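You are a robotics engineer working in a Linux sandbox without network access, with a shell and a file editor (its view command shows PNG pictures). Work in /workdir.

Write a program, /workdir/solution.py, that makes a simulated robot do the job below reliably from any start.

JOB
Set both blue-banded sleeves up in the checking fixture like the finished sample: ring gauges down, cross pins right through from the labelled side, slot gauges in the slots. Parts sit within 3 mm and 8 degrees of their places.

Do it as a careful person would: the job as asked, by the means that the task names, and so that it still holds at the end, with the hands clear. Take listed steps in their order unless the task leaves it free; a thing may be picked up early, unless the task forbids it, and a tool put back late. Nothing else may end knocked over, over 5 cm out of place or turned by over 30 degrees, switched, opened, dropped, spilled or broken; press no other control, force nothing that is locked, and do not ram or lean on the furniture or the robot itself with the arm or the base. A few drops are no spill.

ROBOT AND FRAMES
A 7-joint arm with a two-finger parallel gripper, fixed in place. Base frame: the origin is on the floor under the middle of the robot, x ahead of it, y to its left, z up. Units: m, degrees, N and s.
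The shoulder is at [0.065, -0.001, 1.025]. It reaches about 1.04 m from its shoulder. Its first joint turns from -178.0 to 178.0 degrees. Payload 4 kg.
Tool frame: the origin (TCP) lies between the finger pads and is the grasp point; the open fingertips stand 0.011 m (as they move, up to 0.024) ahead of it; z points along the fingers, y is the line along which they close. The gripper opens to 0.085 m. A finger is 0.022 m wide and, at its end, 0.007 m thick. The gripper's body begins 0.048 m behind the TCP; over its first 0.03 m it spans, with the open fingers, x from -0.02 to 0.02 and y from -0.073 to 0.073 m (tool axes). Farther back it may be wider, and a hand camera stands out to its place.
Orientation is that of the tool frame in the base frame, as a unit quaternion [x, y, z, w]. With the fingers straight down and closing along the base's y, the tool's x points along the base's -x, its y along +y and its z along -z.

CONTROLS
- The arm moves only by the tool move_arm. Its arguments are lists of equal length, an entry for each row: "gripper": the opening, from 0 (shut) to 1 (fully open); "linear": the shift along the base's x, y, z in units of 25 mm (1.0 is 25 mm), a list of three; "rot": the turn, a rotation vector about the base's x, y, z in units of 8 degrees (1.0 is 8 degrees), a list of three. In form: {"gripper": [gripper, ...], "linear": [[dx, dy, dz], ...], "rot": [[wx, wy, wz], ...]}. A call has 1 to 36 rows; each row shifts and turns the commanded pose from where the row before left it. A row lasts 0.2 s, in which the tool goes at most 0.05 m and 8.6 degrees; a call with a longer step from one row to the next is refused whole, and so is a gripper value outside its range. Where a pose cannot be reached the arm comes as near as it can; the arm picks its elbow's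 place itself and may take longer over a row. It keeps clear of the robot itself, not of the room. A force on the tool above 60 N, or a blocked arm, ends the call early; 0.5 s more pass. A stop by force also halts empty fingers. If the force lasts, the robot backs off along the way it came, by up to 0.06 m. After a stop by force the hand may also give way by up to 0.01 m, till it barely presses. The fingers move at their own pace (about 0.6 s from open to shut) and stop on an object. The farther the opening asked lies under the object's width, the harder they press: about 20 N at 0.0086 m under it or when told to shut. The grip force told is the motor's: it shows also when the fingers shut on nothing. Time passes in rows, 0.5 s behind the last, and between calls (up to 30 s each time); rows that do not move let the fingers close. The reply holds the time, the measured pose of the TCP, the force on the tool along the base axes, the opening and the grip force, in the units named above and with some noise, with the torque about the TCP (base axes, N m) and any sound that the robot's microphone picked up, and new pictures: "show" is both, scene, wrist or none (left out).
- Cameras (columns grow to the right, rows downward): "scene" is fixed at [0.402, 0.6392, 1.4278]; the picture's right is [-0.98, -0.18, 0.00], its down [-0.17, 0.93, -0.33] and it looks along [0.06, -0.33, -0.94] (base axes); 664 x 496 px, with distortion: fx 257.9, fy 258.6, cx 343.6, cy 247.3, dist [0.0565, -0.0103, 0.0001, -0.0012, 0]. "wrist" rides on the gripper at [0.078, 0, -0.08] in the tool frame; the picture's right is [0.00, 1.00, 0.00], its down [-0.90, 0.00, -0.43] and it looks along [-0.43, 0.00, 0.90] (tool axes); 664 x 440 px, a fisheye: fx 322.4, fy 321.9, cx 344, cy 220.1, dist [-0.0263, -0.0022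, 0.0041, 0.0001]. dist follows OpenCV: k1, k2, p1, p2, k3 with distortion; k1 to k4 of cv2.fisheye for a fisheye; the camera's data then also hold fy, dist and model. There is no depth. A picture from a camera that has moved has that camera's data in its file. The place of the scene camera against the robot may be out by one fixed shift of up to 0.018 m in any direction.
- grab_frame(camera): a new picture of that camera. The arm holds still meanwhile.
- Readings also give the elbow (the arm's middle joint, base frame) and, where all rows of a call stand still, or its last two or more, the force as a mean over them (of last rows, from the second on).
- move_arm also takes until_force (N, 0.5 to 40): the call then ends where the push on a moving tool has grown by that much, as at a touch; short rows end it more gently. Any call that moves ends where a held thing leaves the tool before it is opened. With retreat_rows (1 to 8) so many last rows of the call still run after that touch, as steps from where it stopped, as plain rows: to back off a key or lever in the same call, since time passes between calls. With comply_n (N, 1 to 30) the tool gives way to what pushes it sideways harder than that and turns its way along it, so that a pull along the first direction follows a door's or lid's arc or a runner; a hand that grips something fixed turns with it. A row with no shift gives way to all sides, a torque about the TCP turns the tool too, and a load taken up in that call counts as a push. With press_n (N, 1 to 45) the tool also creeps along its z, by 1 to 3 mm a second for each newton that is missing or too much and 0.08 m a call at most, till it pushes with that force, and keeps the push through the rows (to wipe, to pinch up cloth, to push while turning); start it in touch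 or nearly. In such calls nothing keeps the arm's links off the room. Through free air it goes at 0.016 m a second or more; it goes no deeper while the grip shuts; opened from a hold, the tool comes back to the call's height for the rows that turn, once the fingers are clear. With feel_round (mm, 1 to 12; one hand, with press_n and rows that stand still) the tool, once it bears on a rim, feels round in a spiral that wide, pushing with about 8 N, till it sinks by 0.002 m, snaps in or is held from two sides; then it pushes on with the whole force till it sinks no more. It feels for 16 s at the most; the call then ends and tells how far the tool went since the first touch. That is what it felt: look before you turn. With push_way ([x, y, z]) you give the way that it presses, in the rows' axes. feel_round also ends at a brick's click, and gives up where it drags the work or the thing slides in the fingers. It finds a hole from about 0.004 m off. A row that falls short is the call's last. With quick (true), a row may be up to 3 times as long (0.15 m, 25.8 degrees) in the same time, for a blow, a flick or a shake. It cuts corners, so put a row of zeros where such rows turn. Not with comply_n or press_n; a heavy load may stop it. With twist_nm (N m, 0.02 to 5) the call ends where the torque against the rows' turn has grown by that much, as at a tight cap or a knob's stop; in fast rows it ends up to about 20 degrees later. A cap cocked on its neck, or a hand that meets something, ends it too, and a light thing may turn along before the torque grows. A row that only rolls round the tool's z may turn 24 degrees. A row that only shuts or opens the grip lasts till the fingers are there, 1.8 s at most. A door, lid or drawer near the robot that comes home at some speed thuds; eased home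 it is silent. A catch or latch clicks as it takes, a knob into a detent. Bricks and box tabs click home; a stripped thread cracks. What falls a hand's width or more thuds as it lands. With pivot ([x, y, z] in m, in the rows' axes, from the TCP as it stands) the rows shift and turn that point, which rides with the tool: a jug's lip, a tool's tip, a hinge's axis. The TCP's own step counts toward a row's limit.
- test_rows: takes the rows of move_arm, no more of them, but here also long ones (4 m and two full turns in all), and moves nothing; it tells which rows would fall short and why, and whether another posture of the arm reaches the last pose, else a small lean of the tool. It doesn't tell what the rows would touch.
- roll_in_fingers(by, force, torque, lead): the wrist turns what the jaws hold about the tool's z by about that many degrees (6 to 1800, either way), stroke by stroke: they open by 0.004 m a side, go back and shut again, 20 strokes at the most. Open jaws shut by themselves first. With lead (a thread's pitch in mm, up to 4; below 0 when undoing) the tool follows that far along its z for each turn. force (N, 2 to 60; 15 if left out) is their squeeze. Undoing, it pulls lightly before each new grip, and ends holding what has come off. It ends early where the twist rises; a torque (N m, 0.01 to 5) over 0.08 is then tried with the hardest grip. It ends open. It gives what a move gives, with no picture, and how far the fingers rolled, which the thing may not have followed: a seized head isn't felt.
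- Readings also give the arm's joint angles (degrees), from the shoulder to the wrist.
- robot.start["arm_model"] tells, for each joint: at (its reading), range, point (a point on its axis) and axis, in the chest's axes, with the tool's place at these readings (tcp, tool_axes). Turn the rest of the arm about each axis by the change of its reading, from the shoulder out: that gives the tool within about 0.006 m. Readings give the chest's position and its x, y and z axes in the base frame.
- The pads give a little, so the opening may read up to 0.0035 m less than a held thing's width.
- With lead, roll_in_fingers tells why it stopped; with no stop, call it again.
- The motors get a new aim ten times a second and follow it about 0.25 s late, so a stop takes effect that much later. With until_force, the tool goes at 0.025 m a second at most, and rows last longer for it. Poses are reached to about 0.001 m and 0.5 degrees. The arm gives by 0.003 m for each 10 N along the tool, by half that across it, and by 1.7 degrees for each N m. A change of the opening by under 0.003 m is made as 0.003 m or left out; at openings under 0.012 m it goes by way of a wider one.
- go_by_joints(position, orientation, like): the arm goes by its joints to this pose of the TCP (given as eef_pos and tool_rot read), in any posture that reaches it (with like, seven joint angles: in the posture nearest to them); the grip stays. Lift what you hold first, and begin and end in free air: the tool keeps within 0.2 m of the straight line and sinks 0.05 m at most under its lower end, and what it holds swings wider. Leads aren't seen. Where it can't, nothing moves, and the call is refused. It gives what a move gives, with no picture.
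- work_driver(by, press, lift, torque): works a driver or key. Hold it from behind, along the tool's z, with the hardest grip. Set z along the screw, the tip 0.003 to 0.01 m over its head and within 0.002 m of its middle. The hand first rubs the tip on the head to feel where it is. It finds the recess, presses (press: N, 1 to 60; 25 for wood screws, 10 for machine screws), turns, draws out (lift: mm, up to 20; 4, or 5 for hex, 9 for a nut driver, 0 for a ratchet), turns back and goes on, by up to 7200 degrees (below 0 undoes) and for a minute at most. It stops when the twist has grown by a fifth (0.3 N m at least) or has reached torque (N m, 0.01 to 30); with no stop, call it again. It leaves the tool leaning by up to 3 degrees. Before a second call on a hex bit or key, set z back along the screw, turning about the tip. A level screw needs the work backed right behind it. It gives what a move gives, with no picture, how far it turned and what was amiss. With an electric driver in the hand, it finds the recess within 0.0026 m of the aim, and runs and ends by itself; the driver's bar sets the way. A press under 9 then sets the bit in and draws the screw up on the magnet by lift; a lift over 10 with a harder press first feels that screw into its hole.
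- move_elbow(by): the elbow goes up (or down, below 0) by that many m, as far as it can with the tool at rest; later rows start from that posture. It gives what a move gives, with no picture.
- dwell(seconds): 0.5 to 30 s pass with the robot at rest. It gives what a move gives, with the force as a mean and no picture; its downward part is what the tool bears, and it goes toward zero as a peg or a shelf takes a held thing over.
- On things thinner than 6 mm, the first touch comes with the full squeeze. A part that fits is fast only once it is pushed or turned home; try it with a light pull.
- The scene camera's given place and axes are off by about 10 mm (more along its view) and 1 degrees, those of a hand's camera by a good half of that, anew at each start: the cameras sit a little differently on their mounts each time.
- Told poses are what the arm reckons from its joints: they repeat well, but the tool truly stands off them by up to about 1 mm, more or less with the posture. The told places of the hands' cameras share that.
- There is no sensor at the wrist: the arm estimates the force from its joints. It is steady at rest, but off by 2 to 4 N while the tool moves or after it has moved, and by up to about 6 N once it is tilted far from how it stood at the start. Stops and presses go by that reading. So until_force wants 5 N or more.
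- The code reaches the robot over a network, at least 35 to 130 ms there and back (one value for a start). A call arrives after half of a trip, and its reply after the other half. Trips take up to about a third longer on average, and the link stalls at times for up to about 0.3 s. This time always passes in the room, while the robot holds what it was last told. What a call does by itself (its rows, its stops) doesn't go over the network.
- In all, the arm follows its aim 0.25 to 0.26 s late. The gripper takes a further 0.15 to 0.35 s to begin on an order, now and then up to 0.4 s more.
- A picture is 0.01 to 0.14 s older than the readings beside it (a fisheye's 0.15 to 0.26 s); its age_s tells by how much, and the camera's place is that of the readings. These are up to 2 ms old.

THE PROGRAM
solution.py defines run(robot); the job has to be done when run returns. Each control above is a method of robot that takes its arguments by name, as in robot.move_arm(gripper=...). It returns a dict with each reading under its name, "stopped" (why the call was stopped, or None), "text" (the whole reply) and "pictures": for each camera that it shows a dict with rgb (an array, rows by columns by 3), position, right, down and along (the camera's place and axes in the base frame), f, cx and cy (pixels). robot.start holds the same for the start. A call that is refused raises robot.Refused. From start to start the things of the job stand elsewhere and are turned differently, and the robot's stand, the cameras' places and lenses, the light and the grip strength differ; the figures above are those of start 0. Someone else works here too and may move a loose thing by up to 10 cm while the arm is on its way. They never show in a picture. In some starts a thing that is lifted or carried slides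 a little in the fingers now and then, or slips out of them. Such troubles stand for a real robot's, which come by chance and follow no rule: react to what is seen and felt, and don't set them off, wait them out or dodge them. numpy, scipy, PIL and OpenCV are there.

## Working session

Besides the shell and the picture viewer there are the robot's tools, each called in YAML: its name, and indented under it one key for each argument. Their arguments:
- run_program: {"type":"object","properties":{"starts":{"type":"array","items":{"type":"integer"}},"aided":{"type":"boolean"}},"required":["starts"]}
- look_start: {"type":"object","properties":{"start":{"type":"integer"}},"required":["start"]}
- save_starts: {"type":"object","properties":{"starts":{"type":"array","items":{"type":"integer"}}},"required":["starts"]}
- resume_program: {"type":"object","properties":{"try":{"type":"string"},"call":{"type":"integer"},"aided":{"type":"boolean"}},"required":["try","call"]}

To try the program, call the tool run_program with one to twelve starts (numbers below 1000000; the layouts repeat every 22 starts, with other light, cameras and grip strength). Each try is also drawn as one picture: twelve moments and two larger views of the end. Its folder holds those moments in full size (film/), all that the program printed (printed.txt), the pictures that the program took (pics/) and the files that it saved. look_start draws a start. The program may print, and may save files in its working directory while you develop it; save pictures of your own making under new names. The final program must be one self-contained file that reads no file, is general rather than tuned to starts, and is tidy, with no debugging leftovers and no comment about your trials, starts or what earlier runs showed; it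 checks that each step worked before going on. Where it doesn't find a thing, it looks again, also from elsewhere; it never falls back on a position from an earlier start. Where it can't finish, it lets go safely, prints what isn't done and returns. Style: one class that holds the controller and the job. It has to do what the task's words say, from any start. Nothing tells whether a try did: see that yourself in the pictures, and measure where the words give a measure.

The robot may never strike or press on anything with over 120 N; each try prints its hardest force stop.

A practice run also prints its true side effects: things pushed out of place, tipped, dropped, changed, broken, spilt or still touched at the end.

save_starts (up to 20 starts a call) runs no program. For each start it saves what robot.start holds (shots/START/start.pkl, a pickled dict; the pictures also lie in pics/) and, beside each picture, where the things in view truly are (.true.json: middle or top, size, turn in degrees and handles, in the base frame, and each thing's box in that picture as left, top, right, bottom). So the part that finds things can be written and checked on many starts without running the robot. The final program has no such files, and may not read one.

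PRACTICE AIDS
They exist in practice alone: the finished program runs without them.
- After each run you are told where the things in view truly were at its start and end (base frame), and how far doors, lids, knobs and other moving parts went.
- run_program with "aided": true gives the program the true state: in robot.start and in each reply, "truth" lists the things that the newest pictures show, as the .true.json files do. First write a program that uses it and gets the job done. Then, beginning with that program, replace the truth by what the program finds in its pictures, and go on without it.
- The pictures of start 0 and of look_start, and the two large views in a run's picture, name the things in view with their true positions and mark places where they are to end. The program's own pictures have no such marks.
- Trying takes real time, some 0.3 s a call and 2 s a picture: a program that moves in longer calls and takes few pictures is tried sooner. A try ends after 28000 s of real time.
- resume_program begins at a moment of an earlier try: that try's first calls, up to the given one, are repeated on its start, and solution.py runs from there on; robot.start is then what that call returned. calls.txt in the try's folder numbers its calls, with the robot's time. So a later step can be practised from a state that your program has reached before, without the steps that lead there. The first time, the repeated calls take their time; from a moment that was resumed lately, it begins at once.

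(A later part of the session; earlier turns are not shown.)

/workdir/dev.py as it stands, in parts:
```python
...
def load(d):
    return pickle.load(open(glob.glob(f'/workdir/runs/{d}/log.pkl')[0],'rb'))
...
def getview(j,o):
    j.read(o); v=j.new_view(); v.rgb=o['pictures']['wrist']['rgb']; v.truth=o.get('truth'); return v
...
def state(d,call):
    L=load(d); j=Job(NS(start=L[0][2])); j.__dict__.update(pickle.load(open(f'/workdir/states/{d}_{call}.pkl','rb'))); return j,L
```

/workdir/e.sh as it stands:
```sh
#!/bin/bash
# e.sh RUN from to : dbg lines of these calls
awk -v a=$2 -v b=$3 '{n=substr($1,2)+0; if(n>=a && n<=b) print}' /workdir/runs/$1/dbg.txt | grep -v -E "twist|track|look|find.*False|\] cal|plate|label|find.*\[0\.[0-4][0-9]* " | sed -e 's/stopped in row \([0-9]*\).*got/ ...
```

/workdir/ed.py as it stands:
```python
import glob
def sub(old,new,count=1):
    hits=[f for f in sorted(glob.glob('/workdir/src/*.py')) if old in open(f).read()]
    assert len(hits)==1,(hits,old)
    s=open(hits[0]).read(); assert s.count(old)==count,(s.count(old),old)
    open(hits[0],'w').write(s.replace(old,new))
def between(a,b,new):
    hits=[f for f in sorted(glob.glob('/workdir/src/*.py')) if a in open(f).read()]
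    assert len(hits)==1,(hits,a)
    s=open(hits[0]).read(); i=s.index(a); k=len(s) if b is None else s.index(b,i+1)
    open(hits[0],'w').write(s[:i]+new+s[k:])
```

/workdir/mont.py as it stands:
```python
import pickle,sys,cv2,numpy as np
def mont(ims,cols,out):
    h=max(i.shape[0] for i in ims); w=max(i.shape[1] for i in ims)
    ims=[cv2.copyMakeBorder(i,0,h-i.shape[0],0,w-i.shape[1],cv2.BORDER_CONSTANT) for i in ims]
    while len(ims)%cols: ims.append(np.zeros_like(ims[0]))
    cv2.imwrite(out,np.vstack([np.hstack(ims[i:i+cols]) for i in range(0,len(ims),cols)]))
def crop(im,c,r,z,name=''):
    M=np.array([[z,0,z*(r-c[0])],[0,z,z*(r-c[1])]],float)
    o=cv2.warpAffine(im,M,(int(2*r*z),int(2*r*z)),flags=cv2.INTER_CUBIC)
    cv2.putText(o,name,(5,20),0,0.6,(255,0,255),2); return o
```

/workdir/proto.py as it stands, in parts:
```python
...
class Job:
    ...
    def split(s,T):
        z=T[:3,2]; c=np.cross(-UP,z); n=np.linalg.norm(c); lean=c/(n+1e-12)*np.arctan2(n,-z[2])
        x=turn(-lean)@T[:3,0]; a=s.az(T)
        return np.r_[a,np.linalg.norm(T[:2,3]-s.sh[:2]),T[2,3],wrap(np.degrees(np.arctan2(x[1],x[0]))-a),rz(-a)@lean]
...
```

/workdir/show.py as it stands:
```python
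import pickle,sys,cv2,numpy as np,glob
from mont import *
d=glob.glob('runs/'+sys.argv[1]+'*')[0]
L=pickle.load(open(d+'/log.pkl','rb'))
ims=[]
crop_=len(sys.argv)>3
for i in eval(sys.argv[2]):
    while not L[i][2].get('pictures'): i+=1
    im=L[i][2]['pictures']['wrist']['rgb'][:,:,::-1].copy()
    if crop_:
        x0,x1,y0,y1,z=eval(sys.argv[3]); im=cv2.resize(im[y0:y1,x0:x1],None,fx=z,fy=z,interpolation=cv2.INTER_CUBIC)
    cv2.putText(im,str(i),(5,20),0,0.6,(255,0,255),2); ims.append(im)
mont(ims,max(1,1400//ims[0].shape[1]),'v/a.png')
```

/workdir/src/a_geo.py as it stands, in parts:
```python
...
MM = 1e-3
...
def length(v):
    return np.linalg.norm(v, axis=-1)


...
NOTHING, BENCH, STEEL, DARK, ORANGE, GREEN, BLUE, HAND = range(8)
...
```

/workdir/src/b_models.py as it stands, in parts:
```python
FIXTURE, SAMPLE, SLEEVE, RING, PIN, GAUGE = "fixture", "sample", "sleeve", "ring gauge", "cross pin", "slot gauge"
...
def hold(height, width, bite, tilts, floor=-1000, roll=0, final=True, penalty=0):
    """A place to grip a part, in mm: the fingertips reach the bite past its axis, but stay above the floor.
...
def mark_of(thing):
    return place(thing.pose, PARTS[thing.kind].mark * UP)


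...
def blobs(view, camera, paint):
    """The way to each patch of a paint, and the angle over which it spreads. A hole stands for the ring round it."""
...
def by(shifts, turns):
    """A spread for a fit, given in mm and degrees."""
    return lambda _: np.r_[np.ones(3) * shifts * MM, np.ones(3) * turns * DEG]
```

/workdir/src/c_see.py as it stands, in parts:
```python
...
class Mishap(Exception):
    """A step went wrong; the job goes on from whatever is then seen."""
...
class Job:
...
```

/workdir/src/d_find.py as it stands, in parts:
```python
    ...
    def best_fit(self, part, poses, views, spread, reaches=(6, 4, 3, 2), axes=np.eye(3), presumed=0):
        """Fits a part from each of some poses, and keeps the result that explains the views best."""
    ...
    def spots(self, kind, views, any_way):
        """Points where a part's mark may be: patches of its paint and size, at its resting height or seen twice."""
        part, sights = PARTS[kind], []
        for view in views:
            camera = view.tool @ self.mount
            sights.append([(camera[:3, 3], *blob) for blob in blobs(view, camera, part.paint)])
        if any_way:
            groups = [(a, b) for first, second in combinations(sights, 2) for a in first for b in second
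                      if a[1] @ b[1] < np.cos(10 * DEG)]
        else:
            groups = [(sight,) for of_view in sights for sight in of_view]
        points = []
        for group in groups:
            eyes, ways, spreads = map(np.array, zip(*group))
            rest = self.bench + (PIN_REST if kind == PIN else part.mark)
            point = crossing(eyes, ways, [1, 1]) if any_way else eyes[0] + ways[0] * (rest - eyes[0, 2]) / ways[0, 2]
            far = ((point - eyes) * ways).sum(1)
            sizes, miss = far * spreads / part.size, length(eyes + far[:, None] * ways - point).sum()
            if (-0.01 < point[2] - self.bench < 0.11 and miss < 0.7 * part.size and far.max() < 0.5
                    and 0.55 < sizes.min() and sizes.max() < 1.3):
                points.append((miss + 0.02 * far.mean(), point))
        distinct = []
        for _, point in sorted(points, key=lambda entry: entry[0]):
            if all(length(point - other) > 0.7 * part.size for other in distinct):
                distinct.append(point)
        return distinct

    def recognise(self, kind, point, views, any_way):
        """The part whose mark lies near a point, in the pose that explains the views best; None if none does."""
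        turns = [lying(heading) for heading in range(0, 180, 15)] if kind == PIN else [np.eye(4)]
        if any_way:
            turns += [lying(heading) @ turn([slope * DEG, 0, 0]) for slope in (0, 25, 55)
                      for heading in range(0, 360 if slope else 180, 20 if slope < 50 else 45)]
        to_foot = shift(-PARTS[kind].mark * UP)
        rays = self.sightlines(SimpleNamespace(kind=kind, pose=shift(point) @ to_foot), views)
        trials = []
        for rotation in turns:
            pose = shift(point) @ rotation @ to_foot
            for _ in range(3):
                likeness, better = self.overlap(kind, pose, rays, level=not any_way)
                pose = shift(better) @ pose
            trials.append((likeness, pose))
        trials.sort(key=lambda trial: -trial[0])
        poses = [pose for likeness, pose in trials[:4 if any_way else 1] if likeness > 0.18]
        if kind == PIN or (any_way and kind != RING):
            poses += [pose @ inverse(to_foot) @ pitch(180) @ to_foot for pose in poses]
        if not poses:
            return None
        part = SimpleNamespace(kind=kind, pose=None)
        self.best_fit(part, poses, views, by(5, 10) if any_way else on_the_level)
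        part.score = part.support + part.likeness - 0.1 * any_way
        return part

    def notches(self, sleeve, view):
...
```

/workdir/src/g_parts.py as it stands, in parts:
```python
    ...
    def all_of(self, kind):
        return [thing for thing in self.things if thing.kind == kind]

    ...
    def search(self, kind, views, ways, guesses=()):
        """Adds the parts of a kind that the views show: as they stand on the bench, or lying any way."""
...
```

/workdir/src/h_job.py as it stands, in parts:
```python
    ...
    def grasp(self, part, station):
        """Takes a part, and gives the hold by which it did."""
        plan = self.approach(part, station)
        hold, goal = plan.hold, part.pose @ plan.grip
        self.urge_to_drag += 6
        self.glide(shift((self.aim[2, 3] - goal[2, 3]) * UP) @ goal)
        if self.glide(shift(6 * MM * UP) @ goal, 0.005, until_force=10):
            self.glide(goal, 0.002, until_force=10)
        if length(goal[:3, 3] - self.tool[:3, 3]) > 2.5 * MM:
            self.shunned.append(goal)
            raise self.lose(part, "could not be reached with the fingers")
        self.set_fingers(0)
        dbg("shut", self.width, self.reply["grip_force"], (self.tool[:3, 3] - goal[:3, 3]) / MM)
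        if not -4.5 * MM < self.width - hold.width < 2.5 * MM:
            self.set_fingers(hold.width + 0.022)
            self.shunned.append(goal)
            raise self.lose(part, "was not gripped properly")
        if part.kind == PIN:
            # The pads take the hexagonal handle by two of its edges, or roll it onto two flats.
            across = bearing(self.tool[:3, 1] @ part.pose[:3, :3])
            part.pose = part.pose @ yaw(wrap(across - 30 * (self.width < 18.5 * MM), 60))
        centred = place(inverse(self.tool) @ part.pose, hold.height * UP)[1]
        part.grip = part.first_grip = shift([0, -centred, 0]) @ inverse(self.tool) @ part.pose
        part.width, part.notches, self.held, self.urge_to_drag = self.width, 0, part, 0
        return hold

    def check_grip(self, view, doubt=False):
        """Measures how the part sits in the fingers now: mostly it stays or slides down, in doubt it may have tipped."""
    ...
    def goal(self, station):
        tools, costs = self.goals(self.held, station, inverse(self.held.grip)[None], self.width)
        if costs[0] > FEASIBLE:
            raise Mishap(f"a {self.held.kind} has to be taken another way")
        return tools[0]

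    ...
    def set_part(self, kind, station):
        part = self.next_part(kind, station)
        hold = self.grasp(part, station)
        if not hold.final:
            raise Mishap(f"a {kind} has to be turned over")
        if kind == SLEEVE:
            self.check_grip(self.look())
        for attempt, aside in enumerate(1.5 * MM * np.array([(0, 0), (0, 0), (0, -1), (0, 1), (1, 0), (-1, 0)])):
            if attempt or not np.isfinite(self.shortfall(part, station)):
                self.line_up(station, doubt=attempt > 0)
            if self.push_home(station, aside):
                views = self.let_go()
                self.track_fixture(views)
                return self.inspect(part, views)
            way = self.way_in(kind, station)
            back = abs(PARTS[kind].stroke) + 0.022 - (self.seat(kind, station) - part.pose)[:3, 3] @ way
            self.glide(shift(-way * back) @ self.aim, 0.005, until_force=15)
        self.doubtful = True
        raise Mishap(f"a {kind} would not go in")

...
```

```bash
cd /workdir && cat > t_ring2.py <<'EOF'
from dev import *
j,L=state('021_start25',89)
V=[getview(j,L[i][2]) for i in (91,93,95)]
true=np.array([.482,.528,.754])
for v in V:
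    cam=v.tool@j.mount
    for way,spread in blobs(v,cam,DARK):
        far=length(true-cam[:3,3]); miss=length(cam[:3,3]+way*far-true)
        if miss<0.06: print('miss',round(miss*1000,1),'size',round(far*spread/0.029,2),'far',far.round(2))
    print()
mont([np.where((v.paints==DARK)[...,None],[0,0,255],v.rgb[...,::-1]).astype(np.uint8) for v in V[:2]],2,'v/a.png')
print(j.last_seen)
EOF
python t_ring2.py
```

```text
miss 53.5 size 0.7 far 0.33
miss 40.9 size 0.17 far 0.33
miss 2.0 size 1.47 far 0.33

miss 49.6 size 0.49 far 0.3
miss 9.2 size 1.51 far 0.3

miss 49.9 size 0.54 far 0.32
miss 59.4 size 0.55 far 0.32

{}
```

```bash
cd /workdir && python - <<'EOF'
from ed import *
sub('and 0.55 < sizes.min() and sizes.max() < 1.3):','and 0.55 < sizes.min() and sizes.max() < 1.3 + 0.6 * any_way):')
EOF
cat > t_ring.py <<'EOF'
from dev import *
j,L=state('021_start25',89)
def D(*a):
    if a[0]=='find' and a[4].sum()>0.9: print('   ',*a)
Job.search.__globals__['dbg']=D
for calls in ((91,93,95),range(97,110,2),range(111,122,2)):
    V=[getview(j,L[i][2]) for i in calls]; keep=list(j.things)
    t=time.time(); print(len(j.spots(RING,V,True))); j.search(RING,V,[False,True]); print(time.time()-t,[(mark_of(r)*1000).round() for r in j.all_of(RING)]); j.things=keep
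EOF
python t_ring.py
```

```text
5
    find ring gauge [478.22 528.3  759.18] [ 0.47 -0.1  -0.88] [0.49 0.68] True True
    find ring gauge [514.37 748.6  735.17] [-0. -0.  1.] [0.38 0.65] True True
3.897761583328247 [array([663., 324., 744.])]
36
    find ring gauge [479.14 530.5  762.09] [ 0.28 -0.25 -0.93] [0.74 0.68] True True
    find ring gauge [479.44 530.66 762.09] [ 0.24 -0.26 -0.93] [0.66 0.69] True False
    find ring gauge [661.75 330.   751.38] [ 0.1  -0.56 -0.82] [0.49 0.71] False False
    find ring gauge [477.86 534.92 758.15] [ 0.45 -0.73 -0.51] [0.47 0.67] False False
    find ring gauge [474.46 527.07 760.21] [ 0.75  0.13 -0.65] [0.43 0.68] False False
    find ring gauge [486.38 524.67 735.17] [-0. -0.  1.] [0.33 0.57] True False
70.15428924560547 [array([663., 324., 744.]), array([482., 528., 754.])]
22
    find ring gauge [783.41 529.66 769.57] [-0.66 -0.67 -0.35] [0.59 0.34] True True
    find ring gauge [773.54 513.61 761.9 ] [0.7  0.69 0.21] [0.55 0.37] True True
    find ring gauge [743.45 825.5  752.51] [-0.89  0.38 -0.26] [0.48 0.43] False True
    find ring gauge [745.49 824.12 749.5 ] [-0.81  0.57 -0.14] [0.46 0.45] False True
    find ring gauge [745.58 824.03 749.39] [-0.81  0.57 -0.13] [0.46 0.45] False True
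24.637491941452026 [array([663., 324., 744.])]
```

```bash
cd /workdir && python - <<'EOF'
from ed import *
sub('''        self.best_fit(part, poses, views, by(5, 10) if any_way else on_the_level)
''','''        self.best_fit(part, poses, views, by(5, 10) if any_way else on_the_level)
        for _ in range(2 * any_way * (part.likeness > 0.4)):
            self.best_fit(part, [part.pose], views, by(5, 10))
''')
EOF
python t_ring.py
```

```text
5
    find ring gauge [479.36 530.29 761.59] [ 0.26 -0.27 -0.93] [0.76 0.68] True True
    find ring gauge [514.37 748.6  735.17] [-0. -0.  1.] [0.38 0.65] True False
2.849748134613037 [array([663., 324., 744.]), array([482., 528., 753.])]
36
    find ring gauge [662.56 324.88 752.6 ] [ 0.04  0.01 -1.  ] [0.88 0.63] True False
    find ring gauge [479.26 530.54 762.08] [ 0.26 -0.25 -0.93] [0.75 0.69] True True
    find ring gauge [479.26 530.54 762.08] [ 0.26 -0.25 -0.93] [0.75 0.69] True False
    find ring gauge [479.25 530.49 762.05] [ 0.27 -0.25 -0.93] [0.74 0.69] True False
    find ring gauge [478.02 533.75 761.5 ] [ 0.36 -0.53 -0.77] [0.49 0.68] True False
    find ring gauge [664.15 331.08 749.44] [-0.2  -0.77 -0.6 ] [0.42 0.7 ] False False
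    find ring gauge [486.38 524.67 735.17] [-0. -0.  1.] [0.33 0.57] True False
    find ring gauge [485.26 520.07 757.59] [-0.36  0.88 -0.32] [0.38 0.58] False False
    find ring gauge [654.32 341.66 767.28] [-0.04 -0.87 -0.49] [0.34 0.58] True False
63.87288498878479 [array([663., 324., 744.]), array([482., 528., 754.])]
22
    find ring gauge [783.41 529.66 769.57] [-0.66 -0.67 -0.35] [0.59 0.34] True True
    find ring gauge [773.54 513.61 761.9 ] [0.7  0.69 0.21] [0.55 0.37] True True
    find ring gauge [743.73 825.24 752.2 ] [-0.88  0.41 -0.24] [0.49 0.42] False True
    find ring gauge [743.95 825.25 751.69] [-0.88  0.42 -0.23] [0.49 0.42] False True
    find ring gauge [743.9  825.33 751.78] [-0.88  0.42 -0.24] [0.49 0.42] False True
26.126673936843872 [array([663., 324., 744.])]
```

```bash
cd /workdir && for s in 24 29 22 26 33; do echo == $s; grep -E "DROP|FORGET|TROUBLE|put down|drag plan|Error" runs/021_start$s/dbg.txt | sed -e 's/  */ /g' -e 's/\(\.[0-9][0-9]\)[0-9]*/\1/g' | grep -v "by the harness" | cut -c1-130; done
```

```text
== 24
[31 91s] DROP sleeve [-120.59 6.06 114.98]
[44 119s] drag plan 0.03 [60 0] [-0.05 -0.05 0. ]
[87 214s] drag plan 1.86 [15 10] [-0.05 -0.05 0. ]
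[95 233s] DROP ring gauge [-82.11 93.43 108.91]
[109 266s] TROUBLE a ring gauge slipped out of the fingers
[138 324s] DROP ring gauge [ 87.91 89.04 107.44]
[171 397s] DROP cross pin [-41.78 -97.23 96.45]
[184 425s] drag plan 0.12 [45 0] [-0.07 0. 0. ]
[188 440s] TROUBLE a cross pin had to be drawn clear
[255 575s] TROUBLE a cross pin would not go in
[255 575s] put down 1.37 12 0.00 slope -0.21
[279 635s] TROUBLE a cross pin slipped out of the fingers
[311 714s] DROP cross pin [215.75 24.88 96.36]
[383 864s] DROP slot gauge [-63.52 21.28 138.33]
[396 888s] drag plan 3.68 [ 0 20] [-0.05 -0.05 0. ]
[400 903s] TROUBLE a slot gauge had to be drawn clear
[412 933s] TROUBLE a slot gauge has to be turned over
[412 933s] put down 22.41 58 14.00 slope 77.95
[462 1029s] DROP slot gauge [ 99.07 28.07 118.21]
[475 1056s] drag plan 0.24 [15 0] [-0.04 0.02 0. ]
[481 1070s] TROUBLE a slot gauge has to be taken another way
[481 1070s] put down 6.99 -44 1.76 slope 83.70
== 29
[31 89s] DROP sleeve [-117. 3.61 134.03]
[58 141s] drag plan 4.31 [270 -20] [-0.06 -0.03 0. ]
[62 152s] TROUBLE a sleeve could not be reached with the fingers
[74 180s] drag plan 4.34 [270 -20] [-0.06 -0.03 0. ]
[78 198s] TROUBLE a sleeve had to be drawn clear
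[90 227s] drag plan 5.80 [105 30] [-0.05 -0.05 0. ]
[94 240s] TROUBLE a sleeve could not be reached with the fingers
[106 271s] drag plan 5.82 [105 30] [-0.05 -0.05 0. ]
[110 288s] TROUBLE a sleeve had to be drawn clear
[122 314s] drag plan 4.91 [270 -20] [-0.05 -0.05 0. ]
[126 332s] TROUBLE a sleeve had to be drawn clear
[138 362s] drag plan 4.56 [285 -20] [-0.06 -0.03 0. ]
[142 379s] TROUBLE a sleeve had to be drawn clear
[154 409s] drag plan 3.43 [270 -10] [-0.06 -0.03 0. ]
[158 428s] TROUBLE a sleeve had to be drawn clear
[170 457s] drag plan 2.95 [285 -10] [-0.06 -0.03 0. ]
[174 474s] TROUBLE a sleeve had to be drawn clear
[186 503s] TROUBLE a sleeve has to be turned over
[186 503s] put down 36.24 -30 30.00 slope 0.24
[187 508s] TROUBLE a sleeve slipped out of the fingers
[236 622s] DROP ring gauge [ 22.29 51.12 101.71]
[264 709s] TROUBLE a ring gauge slipped out of the fingers
[308 830s] DROP ring gauge [-27.86 101.52 114.9 ]
[340 896s] TROUBLE a cross pin was not gripped properly
[352 924s] drag plan 1.07 [285 0] [-0.04 -0.02 0. ]
[360 942s] DROP cross pin [-68.35 -92.05 94.61]
[373 969s] drag plan 1.08 [150 0] [-0.03 -0.06 0. ]
[377 987s] TROUBLE a cross pin had to be drawn clear
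[410 1068s] DROP cross pin [ 76.47 -97.92 78.83]
[446 1150s] DROP slot gauge [-43.35 22.28 138.56]
[487 1221s] drag plan 14.03 [75 50] [-0. -0.07 0. ]
[496 1251s] DROP slot gauge [ 67.39 22.37 201.81]
[509 1278s] drag plan 6.09 [45 30] [-0.06 -0.03 0. ]
[513 1292s] TROUBLE a slot gauge had to be drawn clear
== 22
[31 94s] DROP sleeve [-128.28 1.77 115.43]
[44 122s] drag plan 0.01 [45 0] [-0. -0.07 0. ]
[63 161s] TROUBLE a sleeve is not where it was put
[75 195s] TROUBLE a sleeve is no longer where it was
[108 260s] DROP ring gauge [-121.03 -32.93 100.92]
[139 322s] drag plan 8.68 [165 -30] [-0.06 -0.03 0. ]
[147 348s] DROP ring gauge [ 74.82 107.14 188.64]
[185 443s] DROP cross pin [-46.24 -92.05 94.35]
== 26
[29 82s] TROUBLE a sleeve was not gripped properly
[44 112s] DROP sleeve [-101.28 25.66 111.15]
[97 230s] DROP ring gauge [-143.25 -45.86 100.86]
[127 290s] DROP ring gauge [138.53 33.08 101.25]
[160 353s] DROP cross pin [ -45.84 -104.99 93.17]
[194 417s] DROP cross pin [ 78.09 -113.35 78.64]
[207 444s] TROUBLE a cross pin is no longer where it was
== 33
[31 90s] DROP sleeve [-101.14 16.72 135.28]
[44 119s] drag plan 0.00 [30 0] [-0.05 0.05 0. ]
[86 220s] DROP ring gauge [ 56.19 14. 101.07]
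[130 339s] DROP ring gauge [-38.07 124.45 138.11]
[164 417s] TROUBLE a cross pin slipped out of the fingers
[195 496s] DROP cross pin [ 58.38 -101.54 106.53]
[208 525s] TROUBLE a cross pin is no longer where it was
```

```bash
cd /workdir && ./e.sh 021_start26 194 215; echo; ./e.sh 021_start33 195 215; echo;  ./e.sh 021_start24 188 256 | grep -v "^\[[0-9]*\] find"
```

```text
[194] DROP cross pin [ 78.09 -113.35 78.64]
[195] TROUBLE a cross pin was dropped by the harness
[201] find cross pin [315.93 520.16 743.94] [ 0.65 0.76 -0. ] [0.66 0.6 ] True True
[201] plan cross pin 9.8 10.7 open 0.028 -0.008 lean 10.0 heading 49.0
[207] hover cross pin [0.07 0.03] [-0.29 -6.53 0. 0. -0. -3.96]
[207] TROUBLE a cross pin is no longer where it was

[195] DROP cross pin [ 58.38 -101.54 106.53]
[196] TROUBLE a cross pin was dropped by the harness
[202] find cross pin [317. 444.57 745.01] [ 0.65 0.76 -0. ] [0.63 0.61] True True
[202] plan cross pin 11.5 12.1 open 0.028 -0.008 lean 5.0 heading 49.0
[208] hover cross pin [0.11 0.03] [ 0.09 -2.67 0. 0. -0. -2.45]
[208] TROUBLE a cross pin is no longer where it was

[188] TROUBLE a cross pin had to be drawn clear
[194] plan cross pin 13.6 14.3 open 0.041 0.0 lean 16.0 heading -119.0
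[196] hover cross pin [0.64 0.88] [-0.11 0.45 -0. -0. 0. 0.12]
[200] shut 0.017 24.7 [2.46 0.46 6.45]
[202] grip cross pin [0.27 0.85] [ 0.3 0.95 -4.34 -0. -0.12 0.04] 0.017
[204] grip cross pin [0.29 0.86] [ 0.35 1.23 -4.1 -0.01 -0.23 0.07] 0.017
[206] stopped r9 [-39.97 0.16 -0.26]
[206] pushed [ 0.03 -0.26 -39.97] [-2.1, 1.8, -1.4]
[207] grip cross pin [0.32 0.87] [ 0.42 1.3 -4.5 -0.01 -0.35 0.11] 0.017
[207] short 39.864
[210] grip cross pin [0.33 0.86] [ 1.07 1.57 -5.11 -0.02 -0.96 0.14] 0.017
[212] grip cross pin [0.32 0.85] [ 1.13 1.46 -5.04 -0.02 -0.99 0.14] 0.017
[214] stopped r9 [-39.48 0.31 -0.41]
[214] pushed [ 0.11 -0.41 -39.48] [-0.5, 1.7, -1.9]
[215] grip cross pin [0.4 0.86] [ 1.19 1.43 -4.6 -0.03 -1. 0.16] 0.017
[215] short 39.533
[218] grip cross pin [0.58 0.87] [ -2.35 0.51 0.2 -0.01 -15.51 -0.02] 0.017
[220] grip cross pin [0.5 0.85] [ -2.25 0.45 0.42 -0.02 -15.49 0.03] 0.017
[225] stopped r8 [-40.99 0.69 -0.12]
[225] pushed [ 0.5 -0.12 -40.99] [1.5, 1.6, -0.8]
[226] grip cross pin [0.53 0.85] [ -2.17 0.6 0.35 -0.02 -15.36 -0.01] 0.017
[226] short inf
[229] grip cross pin [0.51 0.88] [-0.93 0.86 -0.89 -0.01 -7.93 0.02] 0.017
[231] grip cross pin [0.49 0.88] [-0.88 0.83 -1.16 -0.01 -7.94 -0.02] 0.017
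[234] stopped r7 [-41.32 1. -0.6 ]
[234] pushed [ 0.41 -0.6 -41.33] [-0.6, 0.7, -3.1]
[235] grip cross pin [0.49 0.87] [-0.8 0.83 -1.22 -0.02 -7.92 -0.03] 0.017
[235] short inf
[238] grip cross pin [0.55 0.87] [ -2.3 0.62 0.49 -0. -14.69 -0.01] 0.017
[240] grip cross pin [0.5 0.85] [ -2.03 0.61 0.26 -0.01 -14.61 0.01] 0.017
[245] stopped r8 [-41.25 0.55 -1.03]
[245] pushed [ -0.06 -1.03 -41.26] [0.1, 0.4, -1.0]
[246] grip cross pin [0.52 0.86] [ -1.9 0.66 0.18 -0. -14.51 -0.02] 0.017
[246] short inf
[249] grip cross pin [0.54 0.89] [-0.96 0.78 -0.68 -0.02 -7.73 0.01] 0.017
[251] grip cross pin [0.51 0.88] [-0.91 0.72 -0.96 -0.02 -7.75 -0.02] 0.017
[253] stopped r7 [-41.26 0.92 -0.52]
[253] pushed [ 0.07 -0.52 -41.27] [-0.2, 0.0, -1.5]
[254] grip cross pin [0.46 0.87] [-0.77 0.78 -1.23 -0.02 -7.73 -0.03] 0.017
[254] short 41.178
[255] TROUBLE a cross pin would not go in
[255] put down 1.376 12 0.006 slope -0.212
```

```bash
cd /workdir && ./e.sh 021_start24 178 201 | grep -v "^\[[0-9]*\] find"; sed -n '197,203p' runs/021_start24/calls.txt | cut -c1-200; python show.py 021_start24 "[184,196,202,220]" "(120,570,60,440,1.5)"
```

```text
[178] plan cross pin 15.1 16.2 open 0.041 0.0 lean 19.0 heading -134.0
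[184] hover cross pin [0.72 0.89] [ 0.09 0.44 -0. 0. -0. 0.63]
[184] plan cross pin 15.1 16.2 open 0.041 0.0 lean 19.0 heading -133.0
[184] drag plan 0.126 [45 0] [-0.07 0. 0. ]
[184] plan cross pin 3.6 4.0 open 0.041 0.0 lean 1.0 heading -132.0
[187] stopped None [ -0.5 0.1 -23.6]
[188] TROUBLE a cross pin had to be drawn clear
[194] plan cross pin 13.6 14.3 open 0.041 0.0 lean 16.0 heading -119.0
[196] hover cross pin [0.64 0.88] [-0.11 0.45 -0. -0. 0. 0.12]
[200] shut 0.017 24.7 [2.46 0.46 6.45]
197 463.9 s move_arm
198 467.1 s move_arm
199 468.3 s move_arm
200 469.9 s move_arm
201 475.2 s move_arm
202 476.2 s move_arm
203 478.4 s move_arm
```

View /workdir/v/a.png

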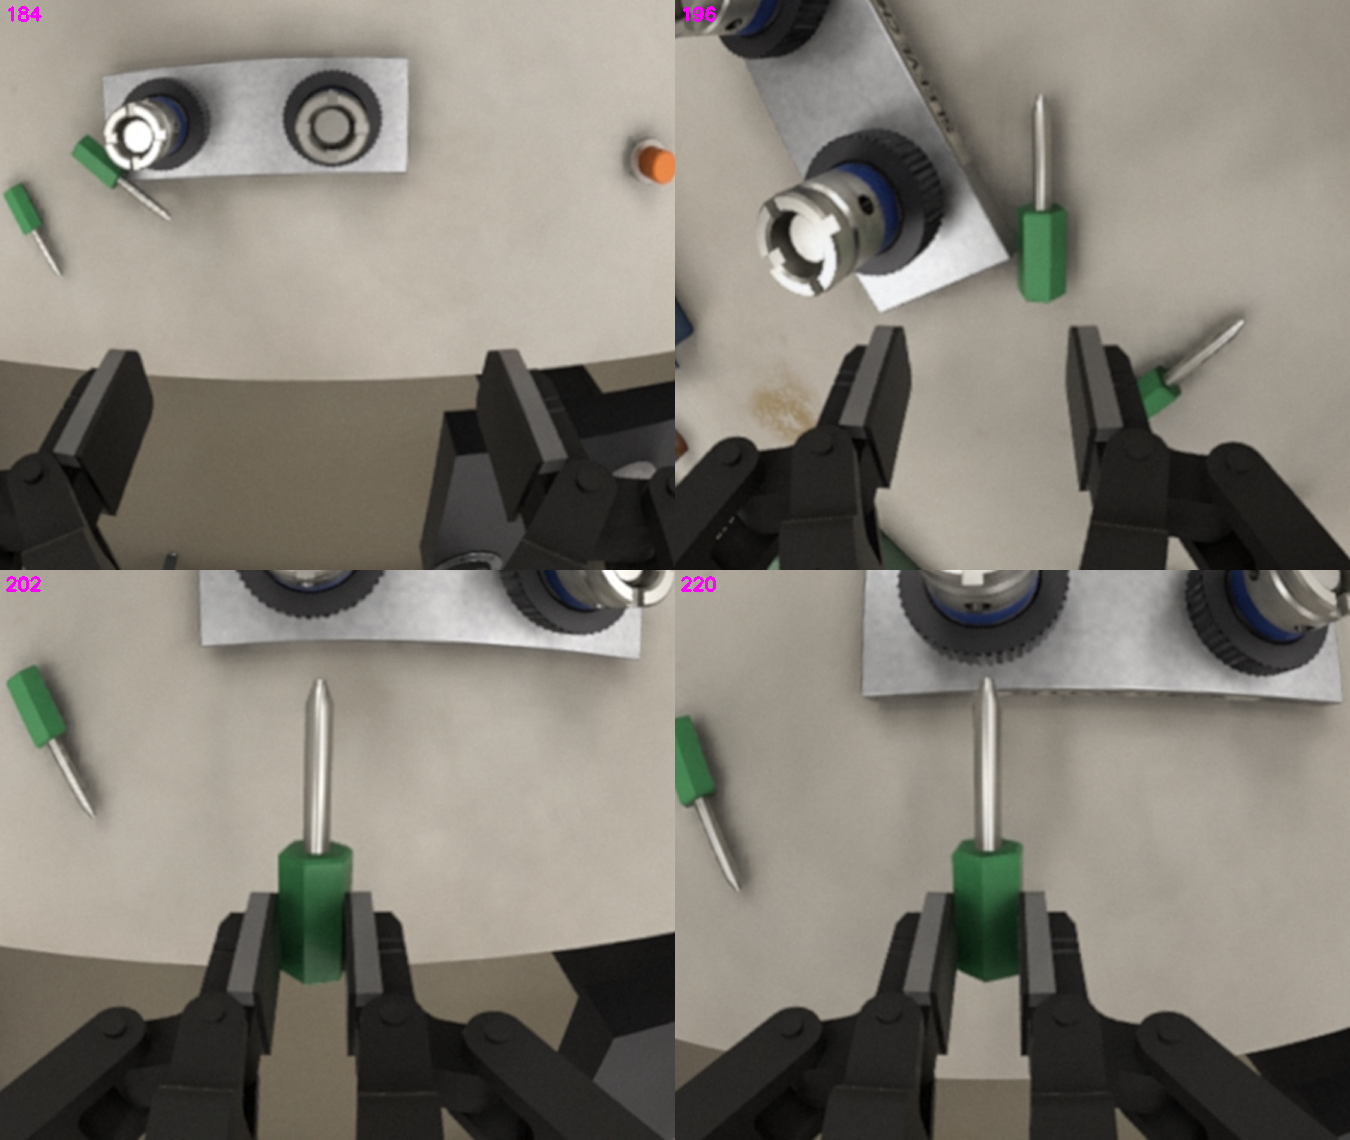

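```bash
cd /workdir && cat runs/01[2-9]*/dbg.txt runs/02*/dbg.txt | grep "\] shut" | sed 's/.*\[\(.*\)\]$/\1/' | python -c "
import sys,numpy as np
a=np.array([[float(x) for x in l.split()] for l in sys.stdin]); n=np.linalg.norm(a,axis=1); print(len(n),np.percentile(n,[50,90,95,98]).round(2),np.sort(n)[-10:].round(1))"; ./e.sh 021_start29 32 188 | grep -E "plan|stopped|TROUBLE|shut" | cut -c1-100; python show.py 021_start29 "[58,74,106,138,170,182]" "(100,600,0,340,0.93)"
```

```text
347 [0.56 0.97 1.18 1.68] [1.4 1.5 1.6 2.2 2.3 3.  6.9 7.  9.3 9.9]
[32] TROUBLE a sleeve was dropped by the harness
[52] plan sleeve 52.6 132.6 open 0.08 0.029 lean 15.0 heading 41.0
[58] plan sleeve 52.6 132.6 open 0.08 0.029 lean 15.0 heading 41.0
[58] drag plan 4.317 [270 -20] [-0.06 -0.03 0. ]
[58] plan sleeve 55.5 64.3 open 0.056 0.042 lean 29.0 heading 131.0
[62] stopped r8 [-0.16 -0.47 43.23]
[62] TROUBLE a sleeve could not be reached with the fingers
[68] plan sleeve 61.1 70.0 open 0.056 0.042 lean 34.0 heading 127.0
[74] plan sleeve 60.8 69.7 open 0.056 0.042 lean 34.0 heading 127.0
[74] drag plan 4.343 [270 -20] [-0.06 -0.03 0. ]
[74] plan sleeve 21.9 30.8 open 0.056 0.042 lean 34.0 heading 127.0
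[77] stopped None [ -0.63 -0.61 -17.3 ]
[78] TROUBLE a sleeve had to be drawn clear
[84] plan sleeve 56.1 136.1 open 0.08 0.029 lean 15.0 heading -139.0
[90] plan sleeve 56.2 136.2 open 0.08 0.029 lean 15.0 heading -138.0
[90] drag plan 5.801 [105 30] [-0.05 -0.05 0. ]
[90] plan sleeve 50.9 58.7 open 0.056 0.042 lean 35.0 heading 132.0
[94] stopped r6 [ 0.1 0.03 49.93]
[94] TROUBLE a sleeve could not be reached with the fingers
[100] plan sleeve 60.5 69.4 open 0.056 0.042 lean 34.0 heading 127.0
[106] plan sleeve 60.2 69.1 open 0.056 0.042 lean 34.0 heading 127.0
[106] drag plan 5.828 [105 30] [-0.05 -0.05 0. ]
[106] plan sleeve 11.2 20.1 open 0.056 0.042 lean 34.0 heading 127.0
[109] stopped None [ 1.1 -0. -11.2]
[110] TROUBLE a sleeve had to be drawn clear
[116] plan sleeve 58.4 67.3 open 0.056 0.042 lean 34.0 heading 127.0
[122] plan sleeve 58.1 67.0 open 0.056 0.042 lean 34.0 heading 127.0
[122] drag plan 4.914 [270 -20] [-0.05 -0.05 0. ]
[122] plan sleeve 9.3 17.1 open 0.056 0.042 lean 36.0 heading 131.0
[125] stopped None [ 0.3 0.1 -19. ]
[126] TROUBLE a sleeve had to be drawn clear
[132] plan sleeve 34.9 114.9 open 0.056 0.042 lean 25.0 heading -51.0
[138] plan sleeve 34.9 114.9 open 0.056 0.042 lean 25.0 heading -51.0
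[138] drag plan 4.560 [285 -20] [-0.06 -0.03 0. ]
[138] plan sleeve 7.6 16.3 open 0.056 0.042 lean 31.0 heading 132.0
[141] stopped None [ -1.43 -0.11 -17. ]
[142] TROUBLE a sleeve had to be drawn clear
[148] plan sleeve 57.2 66.1 open 0.056 0.042 lean 34.0 heading 126.0
[154] plan sleeve 58.2 66.1 open 0.056 0.042 lean 38.0 heading 127.0
[154] drag plan 3.435 [270 -10] [-0.06 -0.03 0. ]
[154] plan sleeve 4.4 13.2 open 0.056 0.042 lean 30.0 heading 132.0
[156] stopped r15 [ 0.58 -0.53 4.03]
[157] stopped None [ 0.17 -0.51 -16.9 ]
[158] TROUBLE a sleeve had to be drawn clear
[164] plan sleeve 58.1 66.0 open 0.056 0.042 lean 38.0 heading 126.0
[170] plan sleeve 58.1 66.0 open 0.056 0.042 lean 38.0 heading 126.0
[170] drag plan 2.953 [285 -10] [-0.06 -0.03 0. ]
[170] plan sleeve 6.4 14.0 open 0.056 0.042 lean 35.0 heading -49.0
[173] stopped None [ -0.93 -0.81 -16.3 ]
[174] TROUBLE a sleeve had to be drawn clear
[180] plan sleeve 3.5 86.4 open 0.056 0.014 lean 29.0 heading -50.0
[186] shut 0.034 37.1 [ 0.53 -0.38 1.18]
[186] TROUBLE a sleeve has to be turned over
[187] TROUBLE a sleeve slipped out of the fingers
```

View /workdir/v/a.png

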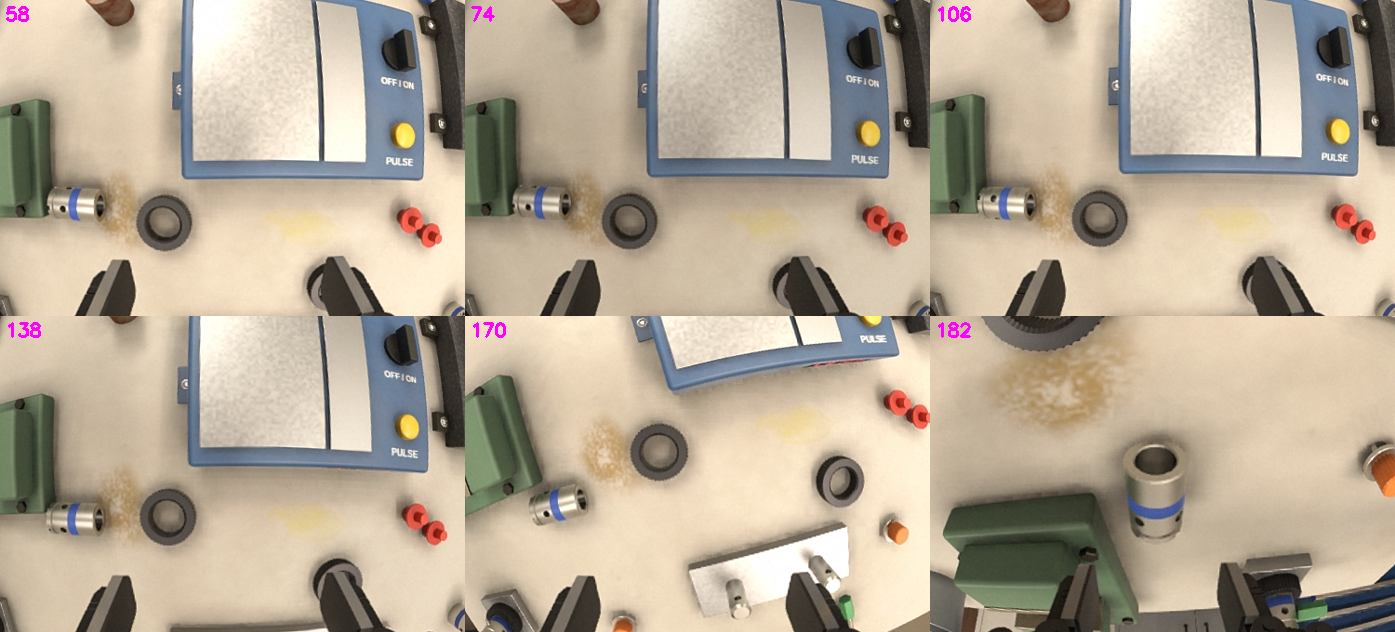

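```bash
cd /workdir && ./e.sh 021_start26 20 44 | grep -v "find" | cut -c1-110; echo; ./e.sh 021_start29 334 360 | cut -c1-110; echo; ./e.sh 021_start22 44 100 | cut -c1-120
```

```text
[22] plan sleeve 0.9 1.2 open 0.056 0.042 lean 0.0 heading -64.0
[24] hover sleeve [0.66 0.52] [ 0.11 -0.68 0. 0. -0. 0. ]
[28] shut 0.0 26.7 [-0.48 0.42 0.44]
[29] TROUBLE a sleeve was not gripped properly
[35] plan sleeve 0.3 0.4 open 0.056 0.042 lean 0.0 heading 65.0
[37] hover sleeve [0.72 0.64] [-0.16 0. 0. -0. -0. -0. ]
[41] shut 0.034 37.7 [0. 0.36 0.24]
[42] grip sleeve [0.68 0.8 ] [ 0.28 0.14 -0.13 0.02 -0.26 -0. ] 0.034
[44] DROP sleeve [-101.28 25.66 111.15]

[335] hover cross pin [0.66 0.89] [ 0.17 0.33 0. 0. -0. -0.22]
[339] shut 0.0 27.7 [0.47 0.28 0.13]
[340] TROUBLE a cross pin was not gripped properly
[346] find cross pin [437.99 286.36 743.09] [ 0.55 0.84 -0. ] [0.8 0.85] True True
[346] plan cross pin 5.7 8.2 open 0.041 0.0 lean 20.0 heading 57.0
[352] hover cross pin [0.74 0.86] [-0.03 0.67 -0. 0. 0. 0.06]
[352] plan cross pin 5.7 8.2 open 0.041 0.0 lean 20.0 heading 57.0
[352] drag plan 1.077 [285 0] [-0.04 -0.02 0. ]
[352] plan cross pin 6.4 8.9 open 0.041 0.0 lean 20.0 heading 57.0
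[354] hover cross pin [0.72 0.85] [ 0.1 -0.4 -0. 0. -0. 0.11]
[358] shut 0.019 37.0 [-0.27 0.04 -0.03]
[360] DROP cross pin [-68.35 -92.05 94.61]

[44] hover sleeve [0.82 0.84] [ 0.05 -0.3 0. 0. 0. -0.13]
[44] plan sleeve 12.7 19.4 open 0.056 0.042 lean 43.0 heading -2.0
[44] drag plan 0.011 [45 0] [-0. -0.07 0. ]
[44] plan sleeve 19.0 27.8 open 0.056 0.042 lean 30.0 heading 173.0
[46] hover sleeve [0.74 0.84] [-0.22 0.6 0. 0. 0. 0.87]
[50] shut 0.034 38.0 [-0.56 0.21 1.53]
[51] grip sleeve [0.79 0.85] [ 0.42 0.03 -0.77 0.07 -0.19 -0.08] 0.034
[53] grip sleeve [0.77 0.64] [ 0.31 0.09 -0.87 0.08 -0.67 -0.09] 0.034
[58] stopped r20 [ 0.52 -0.95 10.76]
[58] pushed [0.95 0.53 7.76] [0.2, -2.3, -1.1]
[59] grip sleeve [0.73 0.85] [ 0.05 0.06 -0.95 0.08 -0.81 -0.09] 0.034
[59] short 7.635
[63] inspect sleeve [0.3 0.37] [('left', ([ 0.98, 0.11, 5.91, 0.22, 0.4 , 75.76]))]
[63] TROUBLE a sleeve is not where it was put
[69] find sleeve [549.41 419.39 750.72] [0. 0. 1.] [0.71 0.55] True True
[73] inspect sleeve [0.72 0.85] [('left', ([-0.04, -0.28, -0.42, -0.19, 0.02, 89.52]))]
[73] plan sleeve 0.2 0.2 open 0.056 0.042 lean 0.0 heading 25.0
[75] hover sleeve [0. 0.25] [ 1.15 1. -0. 0. 0. 0. ]
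[75] TROUBLE a sleeve is no longer where it was
[81] find sleeve [406.27 113.92 734.98] [ 0. -0. 1.] [0.68 0.45] True True
[81] plan sleeve 0.4 0.8 open 0.056 0.042 lean 5.0 heading 32.0
[83] hover sleeve [0.71 0.74] [-0.27 -0.21 0. -0. 0. 0. ]
[87] shut 0.034 37.7 [-0.63 -0.27 -0.38]
[88] grip sleeve [0.73 0.76] [ 0.11 0.15 -0.94 -0.01 -0.3 0. ] 0.034
[90] grip sleeve [0.84 0.75] [ 0.04 0.14 -0.8 0. -0.3 0. ] 0.034
[95] pushed [-0.22 0.45 0.79] [-2.4, 0.1, 5.2]
[96] grip sleeve [0.76 0.77] [-0.09 0.16 -0.85 0.01 -0.52 -0. ] 0.034
[96] short 0.860
[100] inspect sleeve [0.75 0.83] [('right', ([ 0.32, 0.42, 0.97, 0.53, -0.18, -178.79]))]
[100] plan ring gauge 0.2 0.2 open 0.078 0.009 lean 0.0 heading 54.0
```

```bash
cd /workdir && python - <<'EOF'
from ed import *
sub('''        """Takes a part, and gives the hold by which it did."""''','''        """Takes a part. Tells whether the grip is fit for seating it."""''')
sub('''part, 0
        return hold
''','''part, 0
        # A finger that bears on something lifts the hand as it shuts, which leaves the grip shallow.
        return hold.final and length(goal[:3, 3] - self.tool[:3, 3]) < 4 * MM
''')
sub('''        hold = self.grasp(part, station)
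        if not hold.final:
            raise Mishap(f"a {kind} has to be turned over")
''','''        if not self.grasp(part, station):
            raise Mishap(f"a {kind} has to be taken another way")
''')
EOF
for d in runs/0*; do [ -f $d/dbg.txt ] || continue; n=$(grep -c "slipped" $d/dbg.txt); [ $n -gt 0 ] && echo "$d: $(grep slipped $d/dbg.txt | sed -e 's/ [0-9]*s\]//' -e 's/TROUBLE a //' -e 's/ slipped.*//' -e 's/\[//' | tr '\n' ';') $(grep -c DROP $d/dbg.txt) drops; $(tail -1 $d/printed.txt | cut -c1-30)"; done; ls runs | cut -d_ -f1 | uniq -c | tr '\n' ' '
```

```text
runs/010_start1: 139 cross pin; 0 drops; Both sleeves are set up.
runs/012_start11: 79 ring gauge;124 cross pin; 0 drops; Both sleeves are set up.
runs/012_start12: 94 cross pin;144 slot gauge; 0 drops; Both sleeves are set up.
runs/012_start13: 30 sleeve;105 sleeve;246 slot gauge;259 slot gauge; 0 drops; Both sleeves are set up.
runs/012_start14: 193 ring gauge; 0 drops; Not done: right cross pin, lef
runs/012_start8: 30 sleeve;182 slot gauge; 0 drops; Both sleeves are set up.
runs/018_start14: 356 cross pin;386 slot gauge; 0 drops; Both sleeves are set up.
runs/018_start19: 216 sleeve;271 sleeve;303 sleeve; 0 drops; Both sleeves are set up.
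runs/018_start6: 147 slot gauge; 0 drops; Both sleeves are set up.
runs/019_start19: 62 ring gauge;128 cross pin;141 cross pin; 0 drops; Both sleeves are set up.
runs/020_start23: 221 cross pin; 3 drops; Not done: left cross pin, righ
runs/020_start24: 276 cross pin;337 slot gauge;463 slot gauge; 7 drops; Both sleeves are set up.
runs/020_start32: 32 sleeve;89 sleeve;145 ring gauge;205 cross pin;407 slot gauge; 4 drops; Both sleeves are set up.
runs/021_start24: 109 ring gauge;279 cross pin; 7 drops; Both sleeves are set up.
runs/021_start29: 187 sleeve;264 ring gauge; 7 drops; Both sleeves are set up.
runs/021_start33: 164 cross pin; 4 drops; Not done: right cross pin, lef
      1 002       1 003       1 004      12 005       1 006       1 007       6 008       4 009       1 010       4 011      12 012       1 013       1 014       6 015       1 016       4 017       4 018       4 019       6 020       6 021 
```

```bash
cd /workdir; ls; ls shots | tr '\n' ' '
```

```text
base.py
build.sh
cal1.pkl
cal2.pkl
cal5.pkl
cal8.pkl
d.sh
dev.py
e.sh
ed.py
inhand.pkl
mkstate.py
mont.py
parts1.pkl
pics
proto.py
rec.py
resume.txt
runs
shots
show.py
solution.py
src
src_v12
start0
states
t1.py
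t10.py
t11.py
t12.py
t13.py
t14.py
t15.py
t16.py
t17.py
t18.py
t19.py
t2.py
t20.py
t21.py
t22.py
t23.py
t24.py
t25.py
t26.py
t27.py
t28.py
t29.py
t3.py
t4.py
t5.py
t6.py
t7.py
t8.py
t9.py
t_ring.py
t_ring2.py
t_smoke.py
t_turn.py
t_turn2.py
t_turn3.py
v
vis0.py
x_drop.py
x_resume.py
x_survey.py
x_unflip.py
0 1 10 11 12 13 14 15 16 17 18 19 2 3 4 5 6 7 8 9 
```

```bash
cd /workdir && ls start0 start0/pics runs/021_start29 runs/021_start29/film | head -60; python -c "
import json;d=json.load(open('shots/0/pics/000_scene.true.json'));print(json.dumps(d)[:1800])"
```

```text
runs/021_start29:
calls.txt
dbg.txt
film
film.png
log.pkl
pics
printed.txt
solution.py

runs/021_start29/film:
00_0s.png
01_38s.png
02_88s.png
03_132s.png
04_204s.png
05_299s.png
06_479s.png
07_664s.png
08_866s.png
09_1016s.png
10_1192s.png
11_1369s.png

start0:
pics

start0/pics:
000_scene.json
000_scene.png
000_wrist.json
000_wrist.png
{"time_s": 0.0, "things": [{"name": "ring gauge", "centre": [0.498, 0.533, 0.744], "size": [0.056, 0.056, 0.018], "yaw": -131.0, "tilt": 0, "foot_top_z": [0.735, 0.753], "box": [298, 286, 321, 309]}, {"name": "blue-banded sleeve", "centre": [0.593, 0.659, 0.764], "size": [0.034, 0.034, 0.058], "yaw": 119.0, "tilt": 0, "foot_top_z": [0.735, 0.793], "box": [243, 335, 267, 353]}, {"name": "cross pin", "centre": [0.437, 0.398, 0.743], "size": [0.02, 0.078, 0.017], "yaw": 143.0, "tilt": 0, "foot_top_z": [0.735, 0.752], "box": [330, 243, 353, 264]}, {"name": "slot gauge", "centre": [0.413, 0.577, 0.75], "size": [0.034, 0.034, 0.031], "yaw": 73.0, "tilt": 0, "foot_top_z": [0.735, 0.766], "box": [333, 314, 347, 329]}, {"name": "ring gauge", "centre": [0.736, 0.265, 0.744], "size": [0.056, 0.056, 0.018], "yaw": -157.0, "tilt": 0, "foot_top_z": [0.735, 0.753], "box": [238, 182,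 259, 202]}, {"name": "blue-banded sleeve", "centre": [0.446, 0.023, 0.764], "size": [0.034, 0.034, 0.058], "yaw": 140.0, "tilt": 0, "foot_top_z": [0.735, 0.793], "box": [355, 124, 367, 148]}, {"name": "cross pin", "centre": [0.468, 0.28, 0.743], "size": [0.02, 0.078, 0.017], "yaw": 12.0, "tilt": 0, "foot_top_z": [0.735, 0.752], "box": [335, 198, 342, 224]}, {"name": "slot gauge", "centre": [0.501, 0.119, 0.75], "size": [0.034, 0.034, 0.031], "yaw": -57.0, "tilt": 0, "foot_top_z": [0.735, 0.766], "box": [332, 156, 344, 169]}]}
```

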